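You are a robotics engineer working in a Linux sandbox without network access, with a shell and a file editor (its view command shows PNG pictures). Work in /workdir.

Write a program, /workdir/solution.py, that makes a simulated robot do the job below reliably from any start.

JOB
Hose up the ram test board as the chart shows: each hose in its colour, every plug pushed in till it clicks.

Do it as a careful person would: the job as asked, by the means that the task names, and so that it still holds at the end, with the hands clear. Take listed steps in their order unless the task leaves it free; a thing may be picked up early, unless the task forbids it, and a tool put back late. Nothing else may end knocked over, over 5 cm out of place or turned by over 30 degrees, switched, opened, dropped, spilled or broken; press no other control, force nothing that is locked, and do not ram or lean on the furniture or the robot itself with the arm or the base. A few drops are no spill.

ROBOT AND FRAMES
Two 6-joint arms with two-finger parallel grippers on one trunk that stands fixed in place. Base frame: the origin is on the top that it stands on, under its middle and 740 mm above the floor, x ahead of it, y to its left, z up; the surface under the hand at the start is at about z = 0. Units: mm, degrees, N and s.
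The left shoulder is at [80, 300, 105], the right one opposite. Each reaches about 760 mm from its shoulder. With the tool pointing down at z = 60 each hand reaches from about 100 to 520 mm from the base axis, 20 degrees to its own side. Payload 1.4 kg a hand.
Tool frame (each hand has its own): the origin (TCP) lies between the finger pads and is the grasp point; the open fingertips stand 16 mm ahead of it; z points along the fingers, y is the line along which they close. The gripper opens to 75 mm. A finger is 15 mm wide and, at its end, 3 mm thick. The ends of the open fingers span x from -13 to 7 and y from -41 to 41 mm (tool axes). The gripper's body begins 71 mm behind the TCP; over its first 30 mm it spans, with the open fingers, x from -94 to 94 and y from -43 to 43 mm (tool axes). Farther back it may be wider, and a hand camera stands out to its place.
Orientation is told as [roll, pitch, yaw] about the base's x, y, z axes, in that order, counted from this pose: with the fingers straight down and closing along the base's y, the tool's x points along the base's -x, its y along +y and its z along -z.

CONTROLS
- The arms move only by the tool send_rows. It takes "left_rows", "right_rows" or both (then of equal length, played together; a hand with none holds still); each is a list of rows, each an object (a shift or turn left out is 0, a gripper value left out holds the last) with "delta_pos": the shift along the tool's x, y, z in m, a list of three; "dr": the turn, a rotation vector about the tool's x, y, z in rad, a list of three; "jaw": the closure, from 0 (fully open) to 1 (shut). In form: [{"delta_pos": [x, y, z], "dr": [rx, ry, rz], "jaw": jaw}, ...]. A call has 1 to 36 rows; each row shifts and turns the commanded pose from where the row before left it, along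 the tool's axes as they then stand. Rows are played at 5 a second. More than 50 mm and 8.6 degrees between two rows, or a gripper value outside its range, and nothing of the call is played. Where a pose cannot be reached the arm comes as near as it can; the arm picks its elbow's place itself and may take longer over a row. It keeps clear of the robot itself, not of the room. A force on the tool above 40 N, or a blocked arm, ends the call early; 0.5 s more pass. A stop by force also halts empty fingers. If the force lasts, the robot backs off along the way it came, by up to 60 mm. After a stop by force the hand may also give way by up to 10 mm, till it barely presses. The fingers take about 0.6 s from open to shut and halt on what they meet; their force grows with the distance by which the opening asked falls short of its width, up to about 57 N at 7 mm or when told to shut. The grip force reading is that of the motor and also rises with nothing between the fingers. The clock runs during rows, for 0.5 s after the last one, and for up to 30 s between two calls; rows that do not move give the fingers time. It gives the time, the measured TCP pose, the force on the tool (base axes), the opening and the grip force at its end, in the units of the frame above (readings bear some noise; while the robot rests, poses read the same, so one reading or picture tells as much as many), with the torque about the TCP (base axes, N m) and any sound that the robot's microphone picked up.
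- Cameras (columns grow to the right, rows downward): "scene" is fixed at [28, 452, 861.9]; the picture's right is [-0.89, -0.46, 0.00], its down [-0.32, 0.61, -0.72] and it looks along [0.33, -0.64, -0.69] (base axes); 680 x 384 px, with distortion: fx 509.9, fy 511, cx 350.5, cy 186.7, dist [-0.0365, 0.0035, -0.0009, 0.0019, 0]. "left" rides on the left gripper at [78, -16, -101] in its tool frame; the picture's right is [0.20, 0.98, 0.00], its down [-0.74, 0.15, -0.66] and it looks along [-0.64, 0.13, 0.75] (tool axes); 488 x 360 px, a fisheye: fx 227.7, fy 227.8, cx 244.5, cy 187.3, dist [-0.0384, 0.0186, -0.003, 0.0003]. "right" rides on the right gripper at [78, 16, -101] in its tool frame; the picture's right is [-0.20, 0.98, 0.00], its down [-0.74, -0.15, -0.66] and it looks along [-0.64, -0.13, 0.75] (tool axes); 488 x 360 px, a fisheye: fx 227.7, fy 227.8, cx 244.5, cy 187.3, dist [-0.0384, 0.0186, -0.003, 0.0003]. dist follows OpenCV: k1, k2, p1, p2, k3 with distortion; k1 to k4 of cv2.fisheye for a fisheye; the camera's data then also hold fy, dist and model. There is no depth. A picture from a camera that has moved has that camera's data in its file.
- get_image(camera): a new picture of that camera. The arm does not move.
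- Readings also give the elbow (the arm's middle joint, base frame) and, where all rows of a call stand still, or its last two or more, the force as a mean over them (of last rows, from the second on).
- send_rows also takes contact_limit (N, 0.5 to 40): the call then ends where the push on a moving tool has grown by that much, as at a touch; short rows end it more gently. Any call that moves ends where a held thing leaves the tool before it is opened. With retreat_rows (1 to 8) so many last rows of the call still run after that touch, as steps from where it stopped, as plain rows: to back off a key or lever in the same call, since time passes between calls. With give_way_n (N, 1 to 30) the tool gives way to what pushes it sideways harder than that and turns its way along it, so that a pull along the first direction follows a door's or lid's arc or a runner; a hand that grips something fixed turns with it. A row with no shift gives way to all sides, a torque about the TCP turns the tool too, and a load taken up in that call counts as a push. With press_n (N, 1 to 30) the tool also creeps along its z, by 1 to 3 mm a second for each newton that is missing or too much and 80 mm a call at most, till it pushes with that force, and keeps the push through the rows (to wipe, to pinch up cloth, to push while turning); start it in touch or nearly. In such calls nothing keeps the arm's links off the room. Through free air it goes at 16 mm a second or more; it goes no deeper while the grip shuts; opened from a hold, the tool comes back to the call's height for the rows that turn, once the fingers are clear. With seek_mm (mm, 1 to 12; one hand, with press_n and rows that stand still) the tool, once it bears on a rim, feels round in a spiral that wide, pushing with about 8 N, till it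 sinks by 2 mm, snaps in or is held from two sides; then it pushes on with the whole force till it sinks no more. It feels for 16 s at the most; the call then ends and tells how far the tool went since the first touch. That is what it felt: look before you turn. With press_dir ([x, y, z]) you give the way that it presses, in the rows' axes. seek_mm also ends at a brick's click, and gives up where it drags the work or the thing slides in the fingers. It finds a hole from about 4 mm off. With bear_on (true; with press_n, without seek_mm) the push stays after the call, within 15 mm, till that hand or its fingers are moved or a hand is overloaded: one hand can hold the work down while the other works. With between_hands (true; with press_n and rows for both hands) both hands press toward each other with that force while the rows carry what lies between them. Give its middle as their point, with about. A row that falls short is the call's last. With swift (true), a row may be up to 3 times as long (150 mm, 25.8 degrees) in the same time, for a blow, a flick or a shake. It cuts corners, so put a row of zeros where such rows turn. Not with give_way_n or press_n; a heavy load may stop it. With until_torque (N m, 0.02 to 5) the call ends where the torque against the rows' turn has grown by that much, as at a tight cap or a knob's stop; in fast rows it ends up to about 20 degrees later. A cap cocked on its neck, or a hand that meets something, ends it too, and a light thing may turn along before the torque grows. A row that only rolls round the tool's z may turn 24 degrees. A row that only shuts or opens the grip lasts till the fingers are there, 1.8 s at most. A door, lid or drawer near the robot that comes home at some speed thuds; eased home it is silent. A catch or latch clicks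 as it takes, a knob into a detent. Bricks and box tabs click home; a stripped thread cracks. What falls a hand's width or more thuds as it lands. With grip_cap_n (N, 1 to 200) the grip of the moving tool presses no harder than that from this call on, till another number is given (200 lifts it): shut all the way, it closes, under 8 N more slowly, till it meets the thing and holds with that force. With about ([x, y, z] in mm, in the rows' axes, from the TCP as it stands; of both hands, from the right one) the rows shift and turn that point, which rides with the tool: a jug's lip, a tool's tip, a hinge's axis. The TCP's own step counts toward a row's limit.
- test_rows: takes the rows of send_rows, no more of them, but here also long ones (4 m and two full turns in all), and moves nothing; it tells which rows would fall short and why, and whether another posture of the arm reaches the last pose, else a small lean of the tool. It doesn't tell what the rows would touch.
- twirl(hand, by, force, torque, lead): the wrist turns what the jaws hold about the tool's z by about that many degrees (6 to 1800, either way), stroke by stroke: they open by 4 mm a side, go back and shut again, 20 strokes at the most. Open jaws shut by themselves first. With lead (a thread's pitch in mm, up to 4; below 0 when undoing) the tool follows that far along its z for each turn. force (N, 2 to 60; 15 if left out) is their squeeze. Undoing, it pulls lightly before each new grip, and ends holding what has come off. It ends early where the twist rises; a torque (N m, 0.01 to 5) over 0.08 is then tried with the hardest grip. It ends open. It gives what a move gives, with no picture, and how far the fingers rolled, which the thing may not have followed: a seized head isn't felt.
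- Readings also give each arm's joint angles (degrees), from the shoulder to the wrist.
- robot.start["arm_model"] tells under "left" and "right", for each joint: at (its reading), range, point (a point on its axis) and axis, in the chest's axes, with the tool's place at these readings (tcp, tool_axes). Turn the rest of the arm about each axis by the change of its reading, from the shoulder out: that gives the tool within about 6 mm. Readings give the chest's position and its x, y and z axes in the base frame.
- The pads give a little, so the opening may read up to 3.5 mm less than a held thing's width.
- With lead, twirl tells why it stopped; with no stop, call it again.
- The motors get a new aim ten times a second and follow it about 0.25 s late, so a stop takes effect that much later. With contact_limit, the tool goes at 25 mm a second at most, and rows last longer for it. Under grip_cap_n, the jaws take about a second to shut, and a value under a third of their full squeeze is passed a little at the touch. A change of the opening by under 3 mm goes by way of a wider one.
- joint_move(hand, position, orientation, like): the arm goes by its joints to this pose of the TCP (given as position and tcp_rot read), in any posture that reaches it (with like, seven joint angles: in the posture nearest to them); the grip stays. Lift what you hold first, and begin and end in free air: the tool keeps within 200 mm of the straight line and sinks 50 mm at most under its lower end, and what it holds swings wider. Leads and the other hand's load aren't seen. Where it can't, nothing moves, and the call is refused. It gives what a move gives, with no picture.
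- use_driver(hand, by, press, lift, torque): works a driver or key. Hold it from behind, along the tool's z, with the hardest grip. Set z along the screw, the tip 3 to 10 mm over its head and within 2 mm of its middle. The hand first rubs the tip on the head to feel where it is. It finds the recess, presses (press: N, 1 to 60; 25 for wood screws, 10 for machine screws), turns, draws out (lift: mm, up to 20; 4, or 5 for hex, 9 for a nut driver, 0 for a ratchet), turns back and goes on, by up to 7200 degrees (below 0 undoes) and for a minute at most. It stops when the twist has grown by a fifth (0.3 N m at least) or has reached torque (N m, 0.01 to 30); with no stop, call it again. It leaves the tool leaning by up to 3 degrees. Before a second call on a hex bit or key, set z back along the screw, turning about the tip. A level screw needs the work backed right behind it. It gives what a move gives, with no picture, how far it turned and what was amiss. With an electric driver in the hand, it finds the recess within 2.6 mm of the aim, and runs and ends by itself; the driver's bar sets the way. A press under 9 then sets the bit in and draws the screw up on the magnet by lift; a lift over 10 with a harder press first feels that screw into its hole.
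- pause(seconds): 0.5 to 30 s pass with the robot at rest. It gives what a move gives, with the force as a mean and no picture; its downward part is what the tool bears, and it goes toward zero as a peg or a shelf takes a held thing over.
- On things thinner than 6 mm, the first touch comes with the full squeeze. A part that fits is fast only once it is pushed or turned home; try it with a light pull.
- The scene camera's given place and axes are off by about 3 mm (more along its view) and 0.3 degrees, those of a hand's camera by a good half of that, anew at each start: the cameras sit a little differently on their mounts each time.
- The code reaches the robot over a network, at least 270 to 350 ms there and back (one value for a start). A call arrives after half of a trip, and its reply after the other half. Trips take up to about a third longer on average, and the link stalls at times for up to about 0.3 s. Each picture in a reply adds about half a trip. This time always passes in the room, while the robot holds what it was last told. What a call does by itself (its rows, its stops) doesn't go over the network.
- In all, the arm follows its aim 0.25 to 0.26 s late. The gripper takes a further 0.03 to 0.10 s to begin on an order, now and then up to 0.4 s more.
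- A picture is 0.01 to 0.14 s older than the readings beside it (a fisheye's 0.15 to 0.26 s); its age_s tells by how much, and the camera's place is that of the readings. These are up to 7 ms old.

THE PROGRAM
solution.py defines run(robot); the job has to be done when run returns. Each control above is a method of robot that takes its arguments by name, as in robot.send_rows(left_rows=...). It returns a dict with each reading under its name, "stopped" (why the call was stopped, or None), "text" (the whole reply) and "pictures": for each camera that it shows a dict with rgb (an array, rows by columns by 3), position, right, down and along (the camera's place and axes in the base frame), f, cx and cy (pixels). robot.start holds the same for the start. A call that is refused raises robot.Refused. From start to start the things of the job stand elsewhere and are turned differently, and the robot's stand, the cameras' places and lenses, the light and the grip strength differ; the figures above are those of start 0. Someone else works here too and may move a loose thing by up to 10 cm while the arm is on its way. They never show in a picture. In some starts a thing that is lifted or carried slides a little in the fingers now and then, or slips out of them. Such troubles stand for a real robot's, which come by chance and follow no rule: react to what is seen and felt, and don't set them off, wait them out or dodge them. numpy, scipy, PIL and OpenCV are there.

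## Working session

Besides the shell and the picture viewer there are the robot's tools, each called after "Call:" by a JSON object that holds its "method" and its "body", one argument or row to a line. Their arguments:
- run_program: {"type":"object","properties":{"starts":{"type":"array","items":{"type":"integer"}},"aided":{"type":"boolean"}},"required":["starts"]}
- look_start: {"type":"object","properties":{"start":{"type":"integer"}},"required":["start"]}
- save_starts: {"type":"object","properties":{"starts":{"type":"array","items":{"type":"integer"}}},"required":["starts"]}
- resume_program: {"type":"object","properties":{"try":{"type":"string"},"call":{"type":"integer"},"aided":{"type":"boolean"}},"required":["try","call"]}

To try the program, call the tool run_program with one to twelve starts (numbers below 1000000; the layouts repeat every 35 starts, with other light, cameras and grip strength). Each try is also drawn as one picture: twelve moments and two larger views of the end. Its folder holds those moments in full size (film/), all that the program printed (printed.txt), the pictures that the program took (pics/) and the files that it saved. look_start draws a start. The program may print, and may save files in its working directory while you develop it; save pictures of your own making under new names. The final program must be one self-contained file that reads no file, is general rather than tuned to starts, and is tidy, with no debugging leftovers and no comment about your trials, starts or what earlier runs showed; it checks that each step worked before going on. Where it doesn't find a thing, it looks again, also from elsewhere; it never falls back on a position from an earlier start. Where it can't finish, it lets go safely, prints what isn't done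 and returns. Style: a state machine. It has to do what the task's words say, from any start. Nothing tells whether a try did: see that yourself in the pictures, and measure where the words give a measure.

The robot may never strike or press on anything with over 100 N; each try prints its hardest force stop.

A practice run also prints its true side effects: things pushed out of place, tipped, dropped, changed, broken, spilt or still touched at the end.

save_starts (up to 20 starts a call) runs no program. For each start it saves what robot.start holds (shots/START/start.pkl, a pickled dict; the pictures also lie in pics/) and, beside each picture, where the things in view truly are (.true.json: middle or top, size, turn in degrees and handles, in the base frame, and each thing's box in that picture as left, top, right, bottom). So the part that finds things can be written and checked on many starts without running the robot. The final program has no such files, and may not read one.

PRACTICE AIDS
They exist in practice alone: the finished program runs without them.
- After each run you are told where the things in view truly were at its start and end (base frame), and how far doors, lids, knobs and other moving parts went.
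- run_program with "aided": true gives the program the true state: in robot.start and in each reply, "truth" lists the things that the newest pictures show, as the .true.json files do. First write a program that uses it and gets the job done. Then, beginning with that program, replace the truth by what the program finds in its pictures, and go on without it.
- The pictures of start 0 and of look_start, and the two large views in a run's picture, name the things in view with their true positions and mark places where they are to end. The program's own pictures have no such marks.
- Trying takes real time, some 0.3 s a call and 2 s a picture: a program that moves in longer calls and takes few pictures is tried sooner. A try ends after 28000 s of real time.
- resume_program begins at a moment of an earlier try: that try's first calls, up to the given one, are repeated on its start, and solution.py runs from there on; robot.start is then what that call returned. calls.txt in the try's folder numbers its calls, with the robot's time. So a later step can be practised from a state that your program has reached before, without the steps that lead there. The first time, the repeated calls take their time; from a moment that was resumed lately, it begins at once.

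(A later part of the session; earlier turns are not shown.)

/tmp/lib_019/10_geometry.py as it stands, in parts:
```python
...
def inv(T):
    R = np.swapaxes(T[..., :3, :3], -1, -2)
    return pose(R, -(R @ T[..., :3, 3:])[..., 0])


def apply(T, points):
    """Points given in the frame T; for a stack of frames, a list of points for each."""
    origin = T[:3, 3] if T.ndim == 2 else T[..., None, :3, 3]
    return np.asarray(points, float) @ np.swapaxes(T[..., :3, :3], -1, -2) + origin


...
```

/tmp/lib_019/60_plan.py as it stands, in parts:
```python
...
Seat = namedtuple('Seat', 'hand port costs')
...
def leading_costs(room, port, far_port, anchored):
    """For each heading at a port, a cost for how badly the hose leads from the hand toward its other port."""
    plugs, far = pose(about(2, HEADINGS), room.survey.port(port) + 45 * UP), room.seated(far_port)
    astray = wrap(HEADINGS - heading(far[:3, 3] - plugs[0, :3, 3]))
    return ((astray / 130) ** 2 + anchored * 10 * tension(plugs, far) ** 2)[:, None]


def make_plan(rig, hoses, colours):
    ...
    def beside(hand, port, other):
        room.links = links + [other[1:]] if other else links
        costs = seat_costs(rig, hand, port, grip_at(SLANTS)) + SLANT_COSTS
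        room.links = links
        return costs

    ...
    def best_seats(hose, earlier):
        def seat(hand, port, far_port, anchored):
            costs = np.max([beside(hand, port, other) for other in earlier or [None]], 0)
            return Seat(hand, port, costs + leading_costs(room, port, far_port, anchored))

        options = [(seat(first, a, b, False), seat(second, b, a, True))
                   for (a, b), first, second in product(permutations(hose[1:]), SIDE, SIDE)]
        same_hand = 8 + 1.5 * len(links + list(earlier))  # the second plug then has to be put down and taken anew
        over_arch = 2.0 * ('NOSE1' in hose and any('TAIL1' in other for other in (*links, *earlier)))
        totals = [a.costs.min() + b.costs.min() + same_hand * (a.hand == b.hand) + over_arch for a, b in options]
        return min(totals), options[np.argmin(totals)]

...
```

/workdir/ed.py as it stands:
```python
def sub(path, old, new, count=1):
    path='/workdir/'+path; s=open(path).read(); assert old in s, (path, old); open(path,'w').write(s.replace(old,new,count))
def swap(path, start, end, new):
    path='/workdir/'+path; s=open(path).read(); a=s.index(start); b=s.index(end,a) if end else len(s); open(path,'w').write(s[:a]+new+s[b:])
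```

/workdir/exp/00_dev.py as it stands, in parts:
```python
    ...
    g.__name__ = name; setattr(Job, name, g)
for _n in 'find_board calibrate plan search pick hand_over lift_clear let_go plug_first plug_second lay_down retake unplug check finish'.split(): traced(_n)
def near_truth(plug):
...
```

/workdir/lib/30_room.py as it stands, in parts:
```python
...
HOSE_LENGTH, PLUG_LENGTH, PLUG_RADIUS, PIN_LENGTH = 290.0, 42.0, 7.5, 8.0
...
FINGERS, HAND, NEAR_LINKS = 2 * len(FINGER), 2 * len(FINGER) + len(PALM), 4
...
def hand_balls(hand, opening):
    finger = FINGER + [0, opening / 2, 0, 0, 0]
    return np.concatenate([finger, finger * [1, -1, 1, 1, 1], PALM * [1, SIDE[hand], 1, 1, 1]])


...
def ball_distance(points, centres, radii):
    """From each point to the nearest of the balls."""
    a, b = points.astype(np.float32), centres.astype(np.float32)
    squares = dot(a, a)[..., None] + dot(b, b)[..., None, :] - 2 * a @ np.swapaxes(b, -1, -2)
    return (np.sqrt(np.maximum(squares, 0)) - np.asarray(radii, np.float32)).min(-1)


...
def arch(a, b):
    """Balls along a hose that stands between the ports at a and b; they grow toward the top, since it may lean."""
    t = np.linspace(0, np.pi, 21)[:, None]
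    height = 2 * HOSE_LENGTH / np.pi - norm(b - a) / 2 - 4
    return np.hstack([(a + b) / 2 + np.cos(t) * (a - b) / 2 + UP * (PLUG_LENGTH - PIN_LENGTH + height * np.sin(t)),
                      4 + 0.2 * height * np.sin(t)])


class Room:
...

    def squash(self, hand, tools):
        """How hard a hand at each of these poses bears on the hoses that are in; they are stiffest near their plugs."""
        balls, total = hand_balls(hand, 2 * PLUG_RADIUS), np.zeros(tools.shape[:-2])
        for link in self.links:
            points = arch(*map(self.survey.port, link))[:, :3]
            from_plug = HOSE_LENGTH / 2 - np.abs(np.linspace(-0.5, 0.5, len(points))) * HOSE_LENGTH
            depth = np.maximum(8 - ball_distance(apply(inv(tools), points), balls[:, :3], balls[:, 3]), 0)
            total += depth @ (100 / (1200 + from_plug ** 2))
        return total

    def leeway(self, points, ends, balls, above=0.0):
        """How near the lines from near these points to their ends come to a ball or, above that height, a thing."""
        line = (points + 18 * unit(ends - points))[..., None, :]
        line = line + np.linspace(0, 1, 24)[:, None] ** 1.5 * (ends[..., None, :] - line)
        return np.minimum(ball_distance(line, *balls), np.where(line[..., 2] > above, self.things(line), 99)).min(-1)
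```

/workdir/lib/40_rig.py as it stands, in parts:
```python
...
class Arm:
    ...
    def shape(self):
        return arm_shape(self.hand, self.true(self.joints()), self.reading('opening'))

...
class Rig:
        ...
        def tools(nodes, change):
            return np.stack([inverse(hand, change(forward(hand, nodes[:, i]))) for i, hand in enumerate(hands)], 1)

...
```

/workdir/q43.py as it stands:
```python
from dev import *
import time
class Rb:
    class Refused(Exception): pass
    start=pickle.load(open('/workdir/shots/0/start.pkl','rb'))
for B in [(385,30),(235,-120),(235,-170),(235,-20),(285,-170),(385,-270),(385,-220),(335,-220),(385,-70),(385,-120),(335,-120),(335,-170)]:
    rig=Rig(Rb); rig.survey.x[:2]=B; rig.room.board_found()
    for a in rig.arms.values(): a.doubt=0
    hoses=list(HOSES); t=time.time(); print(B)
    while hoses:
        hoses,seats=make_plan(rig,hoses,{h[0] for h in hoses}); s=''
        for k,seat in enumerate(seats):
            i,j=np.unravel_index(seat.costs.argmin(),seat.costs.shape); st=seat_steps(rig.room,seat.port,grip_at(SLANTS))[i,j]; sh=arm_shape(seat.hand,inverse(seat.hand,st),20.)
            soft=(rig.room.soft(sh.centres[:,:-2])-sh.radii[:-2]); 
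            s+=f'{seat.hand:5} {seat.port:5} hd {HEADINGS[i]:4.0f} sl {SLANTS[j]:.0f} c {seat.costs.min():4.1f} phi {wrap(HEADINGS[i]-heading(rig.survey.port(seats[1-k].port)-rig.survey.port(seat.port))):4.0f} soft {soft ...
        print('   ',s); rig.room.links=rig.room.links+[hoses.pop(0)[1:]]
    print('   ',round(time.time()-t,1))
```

```bash
cd /workdir && python3 - <<'E'
from ed import *
swap('lib/30_room.py','    def squash','    def leeway','''    def squash(self, hand, tools):
        """How hard a hand at each of these poses bears on the hoses that are in.

        They are stiffest near their plugs, and the hand's body, unlike its fingers, may hook them."""
        balls, total = hand_balls(hand, 2 * PLUG_RADIUS), np.zeros(tools.shape[:-2])
        for link, part in product(self.links, (balls, balls[FINGERS:])):
            points = arch(*map(self.survey.port, link))[:, :3]
            from_plug = HOSE_LENGTH / 2 - np.abs(np.linspace(-0.5, 0.5, len(points))) * HOSE_LENGTH
            depth = np.maximum(8 - ball_distance(apply(inv(tools), points), part[:, :3], part[:, 3]), 0)
            total += depth @ (80 / (1200 + from_plug ** 2))
        return total

''')
sub('lib/60_plan.py',"""        same_hand = 8 + 1.5 * len(links + list(earlier))  # the second plug then has to be put down and taken anew
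""","""        # With one hand for both, the second plug has to be put down and taken anew, for which the board's end has room.
        same_hand = (8 if 'NOSE2' in hose else 25) + 1.5 * len(links + list(earlier))
""")
E
python3 q56.py; python3 q43.py | cut -c1-150
```

```text
right TAIL2 75 61 popped squash 3.59 inside 3.96
right TAIL2 75 55  squash 2.77 inside 1.99
left B2 -75 58 ok squash 2.95 inside 1.59
left B2 -80 55  squash 2.25 inside 2.5
right TAIL2 -50 61 ok squash 0.0 inside 0.0
left A2 -65 61 ok squash 0.0 inside 0.0
left B1 -25 61 ok squash 0.18 inside 0.0
right B1 5 61 ok squash 0.0 inside 0.0
right TAIL1 75 61 ? squash 4.3 inside 5.12
(385, 30)
    left  TAIL2 hd  -75 sl 61 c  0.5 phi   83 soft  944@52 | right A2    hd   20 sl 61 c  0.0 phi   -2 soft  944@52 | 
    left  TAIL1 hd  -75 sl 61 c  0.6 phi   98 soft   28@16 | right A1    hd   -5 sl 61 c  0.0 phi  -12 soft   28@29 | 
    right NOSE2 hd   95 sl 61 c  0.5 phi  -88 soft   37@14 | left  B2    hd   10 sl 61 c  1.7 phi    7 soft    5@14 | 
    right P     hd  -10 sl 61 c  2.8 phi -100 soft    0@29 | left  OUT   hd  -75 sl 61 c  0.0 phi   15 soft   98@16 | 
    right B1    hd   -5 sl 61 c  2.7 phi  -56 soft   -4@14 | left  NOSE1 hd  -85 sl 61 c  0.1 phi   44 soft   31@38 | 
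    17.4
(235, -120)
    left  OUT   hd -105 sl 61 c  0.0 phi  -15 soft  944@52 | right P     hd  120 sl 55 c  2.3 phi   30 soft  944@52 | 
    right TAIL2 hd   75 sl 61 c  1.0 phi -127 soft   94@14 | left  A2    hd  -25 sl 58 c  0.9 phi  -47 soft   52@30 | 
    left  TAIL1 hd -115 sl 58 c  1.2 phi   58 soft   30@ 1 | right A1    hd   10 sl 58 c  3.5 phi    3 soft   -3@14 | 
    right B1    hd    5 sl 55 c  6.2 phi  -46 soft  -14@29 | left  NOSE1 hd -110 sl 61 c  0.0 phi   19 soft   49@29 | 
    right NOSE2 hd   65 sl 61 c  1.2 phi -118 soft   23@14 | left  B2    hd  -40 sl 55 c 16.1 phi  -43 soft  -23@36 | 
    14.8
(235, -170)
    right TAIL2 hd   70 sl 61 c  1.0 phi -132 soft  944@52 | left  A2    hd  -55 sl 61 c  0.4 phi  -77 soft  944@52 | 
    right TAIL1 hd  -25 sl 55 c  5.3 phi  148 soft    3@36 | left  A1    hd  -65 sl 61 c  0.3 phi  -72 soft   46@19 | 
    right NOSE1 hd   10 sl 61 c  3.7 phi  139 soft   -2@30 | left  B1    hd  -25 sl 61 c  4.4 phi  -76 soft  -11@14 | 
    left  OUT   hd -100 sl 61 c  0.0 phi  -10 soft   63@14 | right P     hd   10 sl 58 c  5.0 phi  -80 soft  -11@29 | 
    right NOSE2 hd   55 sl 61 c  1.9 phi -128 soft   19@14 | left  B2    hd  -80 sl 55 c 19.0 phi  -83 soft  -33@33 | 
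    13.8
(235, -20)
    left  OUT   hd -105 sl 55 c  2.0 phi  -15 soft  944@52 | right P     hd   45 sl 61 c  0.1 phi  -45 soft  944@52 | 
    right A1    hd  115 sl 55 c  3.1 phi  108 soft   14@29 | left  TAIL1 hd  -75 sl 61 c  1.7 phi   98 soft   13@38 | 
    right B1    hd  105 sl 61 c  1.3 phi   54 soft   11@19 | left  NOSE1 hd  -95 sl 61 c  0.1 phi   34 soft   38@38 | 
    right TAIL2 hd   75 sl 61 c  1.7 phi -127 soft   14@14 | left  A2    hd   -5 sl 55 c  3.6 phi  -27 soft    3@10 | 
    right NOSE2 hd   90 sl 61 c  0.5 phi  -93 soft   34@14 | left  B2    hd  -10 sl 58 c  3.4 phi  -13 soft   -5@14 | 
    14.7
(285, -170)
    right NOSE2 hd   55 sl 61 c  1.0 phi -128 soft  944@52 | left  B2    hd  -55 sl 61 c  0.2 phi  -58 soft  944@52 | 
    right TAIL2 hd  -50 sl 55 c  4.8 phi  108 soft   29@29 | left  A2    hd  -65 sl 61 c  1.4 phi  -87 soft   14@16 | 
    left  TAIL1 hd  -75 sl 61 c  0.6 phi   98 soft   28@16 | right A1    hd  -10 sl 58 c  1.3 phi  -17 soft   27@29 | 
    right NOSE1 hd  -30 sl 61 c  1.2 phi   99 soft   28@36 | left  B1    hd  -25 sl 61 c  4.4 phi  -76 soft  -11@14 | 
    left  OUT   hd  -90 sl 61 c  0.0 phi    0 soft   68@14 | right P     hd    0 sl 61 c  3.1 phi  -90 soft   -4@29 | 
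    14.8
(385, -270)
    right NOSE2 hd   50 sl 61 c  1.0 phi -133 soft  944@52 | right B2    hd   30 sl 61 c  0.0 phi   27 soft  944@52 | 
    right TAIL2 hd  -60 sl 58 c  1.3 phi   98 soft   36@29 | left  A2    hd  -65 sl 64 c  2.6 phi  -87 soft   14@16 | 
    left  TAIL1 hd  -75 sl 61 c  0.8 phi   98 soft   28@16 | right A1    hd  -35 sl 61 c  0.1 phi  -42 soft   39@19 | 
    right P     hd  -25 sl 61 c  2.3 phi -115 soft    6@19 | left  OUT   hd  -90 sl 61 c  0.0 phi    0 soft   96@ 4 | 
    right B1    hd  -30 sl 64 c  6.6 phi  -81 soft  -12@14 | left  NOSE1 hd  -95 sl 61 c  0.1 phi   34 soft   38@38 | 
    12.5
(385, -220)
    right NOSE2 hd   60 sl 61 c  1.0 phi -123 soft  944@52 | left  B2    hd  -65 sl 64 c  1.2 phi  -68 soft  944@52 | 
    left  TAIL2 hd  -75 sl 61 c  0.7 phi   83 soft   46@19 | right A2    hd  -45 sl 61 c  1.5 phi  -67 soft   10@16 | 
    left  TAIL1 hd  -75 sl 61 c  0.6 phi   98 soft   28@16 | right A1    hd  -25 sl 61 c  0.1 phi  -32 soft   36@29 | 
    right NOSE1 hd  -35 sl 61 c  0.5 phi   94 soft   32@36 | left  B1    hd  -20 sl 61 c  3.7 phi  -71 soft  -10@14 | 
    right P     hd  -25 sl 61 c  2.3 phi -115 soft    6@19 | left  OUT   hd  -90 sl 61 c  0.0 phi    0 soft   68@14 | 
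    13.3
(335, -220)
    right NOSE2 hd   50 sl 61 c  1.0 phi -133 soft  944@52 | left  B2    hd  -65 sl 61 c  0.3 phi  -68 soft  944@52 | 
    right TAIL2 hd  -55 sl 58 c  1.6 phi  103 soft   34@29 | left  A2    hd  -65 sl 61 c  1.4 phi  -87 soft   14@16 | 
    left  TAIL1 hd  -75 sl 61 c  0.6 phi   98 soft   28@16 | right A1    hd  -25 sl 61 c  0.4 phi  -32 soft   36@29 | 
    right NOSE1 hd  -30 sl 61 c  0.6 phi   99 soft   28@36 | left  B1    hd  -30 sl 61 c  5.8 phi  -81 soft  -13@14 | 
    right P     hd  -15 sl 61 c  2.6 phi -105 soft    3@29 | left  OUT   hd  -90 sl 61 c  0.0 phi    0 soft   68@14 | 
    15.2
(385, -70)
    right NOSE2 hd   80 sl 61 c  0.6 phi -103 soft  944@52 | left  B2    hd   -5 sl 61 c  0.0 phi   -8 soft  944@52 | 
    left  TAIL2 hd  -75 sl 61 c  0.5 phi   83 soft   46@19 | right A2    hd  -25 sl 61 c  1.6 phi  -47 soft    7@19 | 
    left  TAIL1 hd  -75 sl 61 c  0.6 phi   98 soft   28@16 | right A1    hd   -5 sl 61 c  0.0 phi  -12 soft   28@29 | 
    right P     hd  -15 sl 61 c  2.6 phi -105 soft    3@29 | left  OUT   hd  -90 sl 61 c  0.0 phi    0 soft   96@ 4 | 
    right B1    hd   -5 sl 61 c  2.7 phi  -56 soft   -4@14 | left  NOSE1 hd  -95 sl 61 c  0.1 phi   34 soft   38@38 | 
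    18.2
(385, -120)
    right NOSE2 hd   75 sl 61 c  0.7 phi -108 soft  944@52 | left  B2    hd  -20 sl 61 c  0.0 phi  -23 soft  944@52 | 
    left  TAIL2 hd  -75 sl 61 c  0.5 phi   83 soft   46@19 | right A2    hd  -30 sl 61 c  1.6 phi  -52 soft    8@19 | 
    left  TAIL1 hd  -75 sl 61 c  0.6 phi   98 soft   28@16 | right A1    hd   -5 sl 61 c  0.0 phi  -12 soft   28@29 | 
    right P     hd  -20 sl 61 c  2.4 phi -110 soft    5@29 | left  OUT   hd  -90 sl 61 c  0.0 phi    0 soft   96@ 4 | 
    right B1    hd   -5 sl 61 c  2.7 phi  -56 soft   -4@14 | left  NOSE1 hd -100 sl 61 c  0.1 phi   29 soft   42@38 | 
    18.0
(335, -120)
    right NOSE2 hd   70 sl 61 c  0.8 phi -113 soft  944@52 | left  B2    hd  -30 sl 61 c  0.1 phi  -33 soft  944@52 | 
    left  TAIL2 hd  -75 sl 61 c  0.5 phi   83 soft   46@19 | right A2    hd  -20 sl 61 c  1.9 phi  -42 soft    5@29 | 
    left  TAIL1 hd  -75 sl 61 c  0.6 phi   98 soft   28@16 | right A1    hd   -5 sl 61 c  0.0 phi  -12 soft   28@29 | 
    right P     hd  -10 sl 61 c  2.7 phi -100 soft    0@29 | left  OUT   hd  -90 sl 61 c  0.0 phi    0 soft   96@ 4 | 
    right B1    hd  -10 sl 61 c  2.9 phi  -61 soft   -6@14 | left  NOSE1 hd -105 sl 61 c  0.0 phi   24 soft   45@38 | 
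    17.9
(335, -170)
    right NOSE2 hd   60 sl 61 c  0.9 phi -123 soft  944@52 | left  B2    hd  -40 sl 61 c  0.1 phi  -43 soft  944@52 | 
    left  TAIL2 hd  -75 sl 61 c  0.5 phi   83 soft   46@19 | right A2    hd  -30 sl 61 c  2.5 phi  -52 soft    8@19 | 
    left  TAIL1 hd  -75 sl 61 c  0.6 phi   98 soft   28@16 | right A1    hd  -15 sl 61 c  0.0 phi  -22 soft   32@29 | 
    right P     hd  -10 sl 61 c  2.7 phi -100 soft    0@29 | left  OUT   hd  -90 sl 61 c  0.0 phi    0 soft   96@ 4 | 
    right B1    hd  -20 sl 61 c  3.6 phi  -71 soft  -10@14 | left  NOSE1 hd -110 sl 61 c  0.0 phi   19 soft   49@29 | 
    17.5
```

```bash
cd /workdir && python3 - <<'E'
from ed import *
sub('lib/60_plan.py',"""            costs = np.max([beside(hand, port, other) for other in earlier or [None]], 0)
            return Seat(hand, port, costs + leading_costs(room, port, far_port, anchored))
""","""            alone = beside(hand, port, None)
            more = np.array([0 * alone] + [beside(hand, port, other) - alone for other in earlier])
            return Seat(hand, port, alone + 0.85 * more.max(0) + 0.15 * more.sum(0) + leading_costs(room, port, far_port, anchored))
""")
E
python3 q43.py | cut -c1-150 | awk '/^\(/{printf "\n%s\n",$0;next} NF>3{print "   ",$1,$2,$4,$6,$8,"|",$14,$15,$17,$19,$21,$22}' | sed 's/|  *|/|/' | paste -sd' ' | sed 's/ (/\n(/g' | tr -s ' '
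```

```text
(385, 30) left TAIL1 -75 61 0.6 | right A1 5 61 0.0 phi right B1 70 61 0.7 | left hd sl c 0.1 right TAIL2 75 61 1.7 | left A2 15 61 0.9 phi right NOSE2 95 61 0.5 | left B2 10 61 1.7 phi right P -10 61 2.8 | left OUT -75 61 0.0 phi 
(235, -120) left OUT -105 61 0.0 | right P 120 55 2.3 phi right TAIL2 75 61 1.0 | left A2 -25 58 0.9 phi left TAIL1 -115 58 1.2 | right hd sl c 3.5 right B1 5 55 6.2 | left NOSE1 -110 61 0.0 phi right NOSE2 65 61 1.2 | left B2 -40 55 16.1 phi 
(235, -170) right TAIL2 70 61 1.0 | left A2 -55 61 0.4 phi right TAIL1 -25 55 5.3 | left A1 -65 61 0.3 phi right NOSE1 10 61 3.7 | left B1 -25 61 4.4 phi left OUT -100 61 0.0 | right P 10 58 5.0 phi right NOSE2 55 61 1.9 | left B2 -80 55 19.0 phi 
(235, -20) left OUT -105 55 2.0 | right P 45 61 0.1 phi right A1 115 55 3.1 | left TAIL1 -75 61 1.7 phi right B1 105 61 1.3 | left NOSE1 -95 61 0.1 phi right TAIL2 75 61 1.7 | left A2 -5 55 3.6 phi right NOSE2 90 61 0.5 | left B2 -10 58 3.4 phi 
(285, -170) right NOSE2 55 61 1.0 | left B2 -55 61 0.2 phi right TAIL2 -50 55 4.8 | left A2 -65 61 1.4 phi left TAIL1 -75 61 0.6 | right A1 -10 58 1.3 phi right NOSE1 -30 61 1.2 | left B1 -25 61 4.4 phi left OUT -90 61 0.0 | right P 0 61 3.1 phi 
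(385, -270) right NOSE2 50 61 1.0 | right B2 30 61 0.0 phi right TAIL2 -60 58 1.3 | left A2 -65 64 2.6 phi left TAIL1 -75 61 0.8 | right A1 -35 61 0.1 phi right P -25 61 2.3 | left OUT -90 61 0.0 phi right B1 -30 64 6.6 | left NOSE1 -95 61 0.1 phi 
(385, -220) right NOSE2 60 61 1.0 | left B2 -65 64 1.2 phi left TAIL2 -75 61 0.7 | right A2 -45 61 1.5 phi left TAIL1 -75 61 0.6 | right A1 -25 61 0.1 phi right NOSE1 -35 61 0.5 | left B1 -20 61 3.7 phi right P -25 61 2.3 | left OUT -90 61 0.0 phi 
(335, -220) right NOSE2 50 61 1.0 | left B2 -65 61 0.3 phi right TAIL2 -55 58 1.6 | left A2 -65 61 1.4 phi left TAIL1 -75 61 0.6 | right A1 -25 61 0.4 phi right NOSE1 -30 61 0.6 | left B1 -30 61 5.8 phi right P -15 61 2.6 | left OUT -90 61 0.0 phi 
(385, -70) right NOSE2 80 61 0.6 | left B2 -5 61 0.0 phi left TAIL2 -75 61 0.5 | right A2 -25 61 1.6 phi left TAIL1 -75 61 0.6 | right A1 -5 61 0.0 phi right P -15 61 2.6 | left OUT -90 61 0.0 phi right B1 -5 61 2.7 | left NOSE1 -95 61 0.1 phi 
(385, -120) right NOSE2 75 61 0.7 | left B2 -20 61 0.0 phi left TAIL2 -75 61 0.5 | right A2 -30 61 1.6 phi left TAIL1 -75 61 0.6 | right A1 -5 61 0.0 phi right P -20 61 2.4 | left OUT -90 61 0.0 phi right B1 -5 61 2.7 | left NOSE1 -100 61 0.1 phi 
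(335, -120) right NOSE2 70 61 0.8 | left B2 -30 61 0.1 phi left TAIL2 -75 61 0.5 | right A2 -20 61 1.9 phi left TAIL1 -75 61 0.6 | right A1 -5 61 0.0 phi right P -10 61 2.7 | left OUT -90 61 0.0 phi right B1 -10 61 2.9 | left NOSE1 -105 61 0.0 phi 
(335, -170) right NOSE2 60 61 0.9 | left B2 -40 61 0.1 phi left TAIL2 -75 61 0.5 | right A2 -30 61 2.5 phi left TAIL1 -75 61 0.6 | right A1 -15 61 0.0 phi right P -10 61 2.7 | left OUT -90 61 0.0 phi right B1 -20 61 3.6 | left NOSE1 -110 61 0.0 phi
```

```bash
cd /workdir && python3 - <<'E'
from ed import *
sub('lib/60_plan.py',"""            alone = beside(hand, port, None)
            more = np.array([0 * alone] + [beside(hand, port, other) - alone for other in earlier])
            return Seat(hand, port, alone + 0.85 * more.max(0) + 0.15 * more.sum(0) + leading_costs(room, port, far_port, anchored))
""","""            costs = np.max([beside(hand, port, other) for other in earlier or [None]], 0)
            return Seat(hand, port, costs + leading_costs(room, port, far_port, anchored))
""")
E
grep -h -A3 "let_go there is no free" runs/019_start*/log.txt | head -0; grep -h -B6 "SETBACK let_go there is no free" runs/019_start{53,69,134,16,62}/log.txt | grep -E "NO ROUTE|  to |edge" | cut -c1-330 | head -30; grep -h SETBACK runs/019_start{16,39,48,62,67,61,134,65}/log.txt runs/018_start*/log.txt | cut -d' ' -f5- | sed 's/ line.*//;s/orange\|blue\|black/X/' | sort | uniq -c | sort -rn
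```

```text
   to left [ 57.   7.  76.  36. 123.  99.] tcp [392. -84. 350.] slack 19; right [ 62.  36. 100.  10. 159. -99.] tcp [426.  23. 111.] slack 19; crowd 0.74 hose 0.74 cramp -0.76
[241 908]    edge 11 left [ 74. -23. 149.  12. 136.  37.] tcp [240.  78.  74.] slack 26; right [ 75. -11.  86.  42. 146.  62.] tcp [274.  26. 376.] slack 32; crowd 0.59 hose 0.59 cramp -2.00
[241 908]    edge 20 left [ 67. -28. 146.  11. 146.  26.] tcp [287. 111. 133.] slack 29; right [ 69. -18.  87.  57. 150.  76.] tcp [289. -60. 376.] slack 28; crowd 0.45 hose 0.45 cramp -1.95
[241 908]    edge 26 left [ 69. -31. 103.  12. 126.  35.] tcp [258.  28. 452.] slack 52; right [ 91. -32. 101.  25. 142.  71.] tcp [170.   2. 445.] slack 36; crowd 0.84 hose 0.84 cramp -1.88
[241 908]    edge 57 arm -23@43 left [ 65. -22.  98.  19. 123.  48.] tcp [286.  -7. 422.] slack 55; arm -23@31 right [ 86. -18.  99.  26. 147.  32.] tcp [218.  34. 364.] slack 31; crowd 3.25 hose 0.97 cramp -2.60
[241 908]    edge 13 left [ 57.   7.  76.  36. 123.  99.] tcp [392. -84. 350.] slack 19; right [ 62.  36. 100.  10. 159. -99.] tcp [426.  23. 111.] slack 19; crowd 0.74 hose 0.74 cramp -0.76
[260 1027] NO ROUTE from left [ 87. -21. 134.  44. 144.  62.] tcp [194.  70. 115.] slack 34; right [ 38. -11.  91.  24.  59.  63.] tcp [300.  35. 393.] slack 55; crowd 0.62 hose 0.62 cramp -2.44 
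   to left [ 35.   7.  65.  43.  81. -73.] tcp [474.  36. 386.] slack 45; hard 14@15 right [  62.   22.  101.   58.  157. -104.] tcp [392. -53. 161.] slack 14; crowd 0.69 hose 0.69 cramp -0.56
[260 1027]    edge 23 left [ 87. -21. 134.  44. 144.  62.] tcp [194.  70. 115.] slack 34; right [ 38. -11.  91.  24.  59.  63.] tcp [300.  35. 393.] slack 55; crowd 0.62 hose 0.62 cramp -2.44
[260 1027]    edge 51 left [ 57. -13.  90.  21. 130.   3.] tcp [370.  40. 397.] slack 48; right [ 49. -12.  73.  46.  94. -30.] tcp [339. -41. 425.] slack 42; crowd 1.13 hose 0.00 cramp -2.74
[260 1027]    edge 31 left [ 39.   4.  87.  15. 129. -39.] tcp [507. 117. 335.] slack 49; right [ 65.  -7.  67.  58. 124. -93.] tcp [333. -49. 450.] slack 25; crowd 0.76 hose 0.76 cramp -1.90
[341 1384] NO ROUTE from left [ 27. -20. 152. -15.  94.   1.] tcp [380. 153.  75.] slack 23; right [ 52.  15.  67.  18. 111.  36.] tcp [435. 117. 378.] slack 47; crowd 0.61 hose 0.61 cramp -1.57 
   to left [ 66. -22. 108.  17. 148. 101.] tcp [324.  25. 388.] slack 17; right [  78.   34.   87.   31.  149. -110.] tcp [330. 138. 145.] slack 8; crowd 0.67 hose 0.67 cramp 0.20
[341 1384]    edge 14 left [ 27. -20. 152. -15.  94.   1.] tcp [380. 153.  75.] slack 23; right [ 52.  15.  67.  18. 111.  36.] tcp [435. 117. 378.] slack 47; crowd 0.61 hose 0.61 cramp -1.57
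[341 1384]    edge 24 left [ 47. -49. 128. -24. 109.  26.] tcp [277. 133. 486.] slack 39; right [54. -1. 66. 24. 95.  6.] tcp [346.  60. 486.] slack 46; crowd 0.04 hose 0.04 cramp -0.73
[341 1384]    edge 43 arm -7@2 left [ 54. -45. 117. -10. 122.  52.] tcp [274. 120. 504.] slack 43; arm -7@14 right [ 63.   3.  72.  18. 107. -30.] tcp [352. 101. 431.] slack 52; crowd 3.23 hose 0.54 cramp -0.81
[341 1384]    edge 19 left [ 66. -23. 107.  17. 148. 101.] tcp [321.  29. 398.] slack 17; right [  78.   33.   87.   29.  148. -109.] tcp [328. 142. 154.] slack 9; crowd 0.67 hose 0.67 cramp 0.15
[341 1384] NO ROUTE from left [ 27. -20. 152. -15.  94.   1.] tcp [380. 153.  75.] slack 23; right [ 52.  15.  67.  18. 111.  36.] tcp [435. 117. 378.] slack 47; crowd 0.61 hose 0.61 cramp -1.57 
   to left [ 76. -51. 123.  27. 110.  79.] tcp [156.  45. 353.] slack 37; right [  89.   32.  105.   16.  165. -113.] tcp [249. 121. 124.] slack 5; crowd 0.63 hose 0.63 cramp 0.58
[341 1384]    edge 35 left [ 23. -60. 120.  30.  99.  26.] tcp [270. 225. 372.] slack 28; right [ 60. -10.  62.  49. 101.  33.] tcp [256.  11. 478.] slack 39; crowd 0.84 hose 0.84 cramp 0.68
[341 1384]    edge 56 arm 5@0 left [ 50. -48. 104.  38. 105.  53.] tcp [231. 126. 421.] slack 40; arm 5@36 right [ 75.   7.  78.  43. 133. -41.] tcp [308.  60. 316.] slack 45; crowd 2.42 hose 1.69 cramp 0.11
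[341 1384]    edge 18 left [ 76. -35.  89.  46. 110.  79.] tcp [156.  45. 463.] slack 39; right [  89.   23.   92.   38.  165. -113.] tcp [249. 121. 234.] slack 5; crowd 0.63 hose 0.63 cramp 0.58
[341 1384]    edge 13 left [ 76. -51. 123.  27. 110.  79.] tcp [156.  45. 353.] slack 37; right [  89.   32.  105.   16.  165. -113.] tcp [249. 121. 124.] slack 5; crowd 0.63 hose 0.63 cramp 0.58
      9 SETBACK search no X plug is to be seen within reach
      9 SETBACK hand_over the X plug is not where it was expected
      8 SETBACK hand_over the X plug has moved
      6 SETBACK pick the plug cannot be reached
      5 SETBACK hand_over the fingers did not shut on the plug alone
      4 SETBACK pick the X plug is not where it was expected
      2 SETBACK pick a move was cut short
      2 SETBACK check the X hose has come out
      1 SETBACK unplug a move was cut short
      1 SETBACK search a move was cut short
      1 SETBACK plug_second row 1 steps farther than a row can; nothing moved
      1 SETBACK plug_second a move was cut short
      1 SETBACK plug_first there is no free way for the arm
      1 SETBACK pick the X plug has moved
      1 SETBACK let_go there is no free way for the arm
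      1 SETBACK hand_over a move was cut short
```

```bash
cd /workdir && grep -c "no .* plug is to be seen" runs/01[89]_start*/log.txt | grep -v ":0"; grep -B8 -A3 "steps farther" runs/01[89]_start*/log.txt | cut -c1-260 | head -40; for s in 16 39 48 62 67 61 134 65; do echo "$s: $(grep -E 'STATE|SETBACK' runs/019_start$s/log.txt | grep -v -E 'calibrate|find_board' | awk '{print ($3=="SETBACK")?"!":$4}' | sed 's/hand_over/H/;s/pick/p/;s/plug_first/1/;s/plug_second/2 /;s/let_go/LG/;s/lift_clear/LC/;s/lay_down/LD/;s/finish/F/;s/unplug/UP/;s/retake/RT/;s/check/C/' | tr -d '\n')"; done
```

```text
runs/018_start86/log.txt:8
runs/019_start134/log.txt:1
runs/018_start70/log.txt-[190 724]   PORT TAIL2 right hd -66 slant 61 hover [ 3.7 -2.7  7.6] lean [-7.4  2.6] op 13.2  truth [-1.9 -3.3  3.6] z 73.0 tilt 6 | hard -5@43 right [ 23.  23. 104.  49. 158.  86.] tcp [ 445. -283.   72.] slack 20; crowd 1.49 hose 0.4
runs/018_start70/log.txt-[192 740]    felt 13 [ 2.6  0.2 -2.8] lean [-7.2  1.7] op 13.2 
runs/018_start70/log.txt-[194 745]    push 14 [ 1.9  0.7 -7.3] lean [-6.3  2.1] op 13.2  truth [-1.1 -2.9  3.4] z 58.0 tilt 5
runs/018_start70/log.txt-[195 754]    push 18 [  1.9   0.3 -10.3] lean [-5.5  1.1] op 13.2 snap
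runs/018_start70/log.txt-[197 758] STATE plug_second ('blue', 'TAIL2', 'A2') ['left'] TAIL2
runs/018_start70/log.txt-[204 785]   PORT A2 left hd -66 slant 64 hover [ 0.2 -0.7  7.6] lean [0.4 0.5] op 13.1  truth [-2.8 -5.   3.4] z 75.0 tilt 4 | left [69. 54. 58.  5. 93.  2.] tcp [ 330. -330.   82.] slack 38; crowd 0.11 hose 0.00 cramp -3.45
runs/018_start70/log.txt-[205 794]    felt 9 [ 0.9 -1.  -3.2] lean [0.5 0.3] op 13.1 
runs/018_start70/log.txt-[207 798]    push 14 [ 2.8 -1.7 -2.2] lean [-0.1  0.2] op 13.1  truth [-2.6 -5.2  3.2] z 65.0 tilt 4
runs/018_start70/log.txt:[208 798]    REFUSED send_rows row 1 steps farther than a row can; nothing moved
runs/018_start70/log.txt:[208 798]   SETBACK plug_second row 1 steps farther than a row can; nothing moved line [1667, 1622, 1609, 1915, 916, 903, 1963, 956, 1795, 67, 53] ['push_in', 'clicks', 'push', 'push', 'bear', 'play', 'play', 'call', 'call', '_answer']
runs/018_start70/log.txt-[208 798] STATE plug_second ('blue', 'TAIL2', 'A2') ['left'] TAIL2
runs/018_start70/log.txt-[215 823]   PORT A2 left hd -71 slant 64 hover [-0.4 -1.2  0.6] lean [1.  0.5] op 13.1  truth [-2.  -4.7  1.4] z 66.0 tilt 5 | left [67. 53. 58.  5. 87. -1.] tcp [ 331. -329.   84.] slack 38; crowd 0.06 hose 0.04 cramp -3.49
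runs/018_start70/log.txt-[216 831]    felt 9 [ 3.5  0.8 -5. ] lean [0.  0.2] op 13.1 
16: pH12 pH12 pH12 p!p!pH!HLGH12 pH!LCHLGH12 CF
39: pH12 pH12 pH12 pH!H12 pH12 CF
48: pH12 pH!HLGH12 pH12 pH12 p!pHLGH12 CF
62: pH12 pHLGH12 pH12 pHHLGH12 pH12 CF
67: pH12 pH12 pH12 pH12 pHLGH12 CF
61: pH12 pHH12 pH12 pHH12 !2 pH12 CF
134: p!!pHLGH12 p!p!pH12 p!p!p!pHLGH12 pHLGH12 pHLGH!H12 CF
65: pH1LDRT2 pH12 pH12 pH12 pHLGH!H12 CF
```

```bash
cd /workdir && grep -i -E "slipped|slid |left the|leaves" runs/01[3-9]_start*/log.txt | cut -c1-220 | head -20; ls runs | sed 's/_start/ /' | awk '{a[$1]=a[$1]" "$2} END{for(k in a) print k,a[k]}' | sort | tail -9
```

```text
runs/013_start39/log.txt:[94 356]   SETBACK plug_second the plug has slid through the left hand line [1416, 1379, 796] ['push_in', 'check_grips']
runs/016_start39/log.txt:[68 252]    call send_rows stopped in row 8 (left hand): the held thing left the tool; the commanded pose is now the  {'heard': 'thud, thud'}
runs/016_start39/log.txt:[68 252]   SETBACK hand_over the plug has slipped from the left hand line [1394, 1628, 1256, 1018, 981, 1682, 859, 837] ['inspect', 'inspect', 'view', 'travel', 'play', 'play', 'check_grips']
011  3
012  0 16 3 4 7 9
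013  35 39 40 41 42 43 44 45 47 51 56 64
014  3 44 45
015  44 56
016  35 39 40 41 42 43 44 45 47 51 56 64
017  0 1 3 35 4 41 44 45 47 56 6 7
018  70 72 74 75 76 77 78 79 83 86 98 99
019  112 134 16 39 48 53 61 62 65 67 69 98
```

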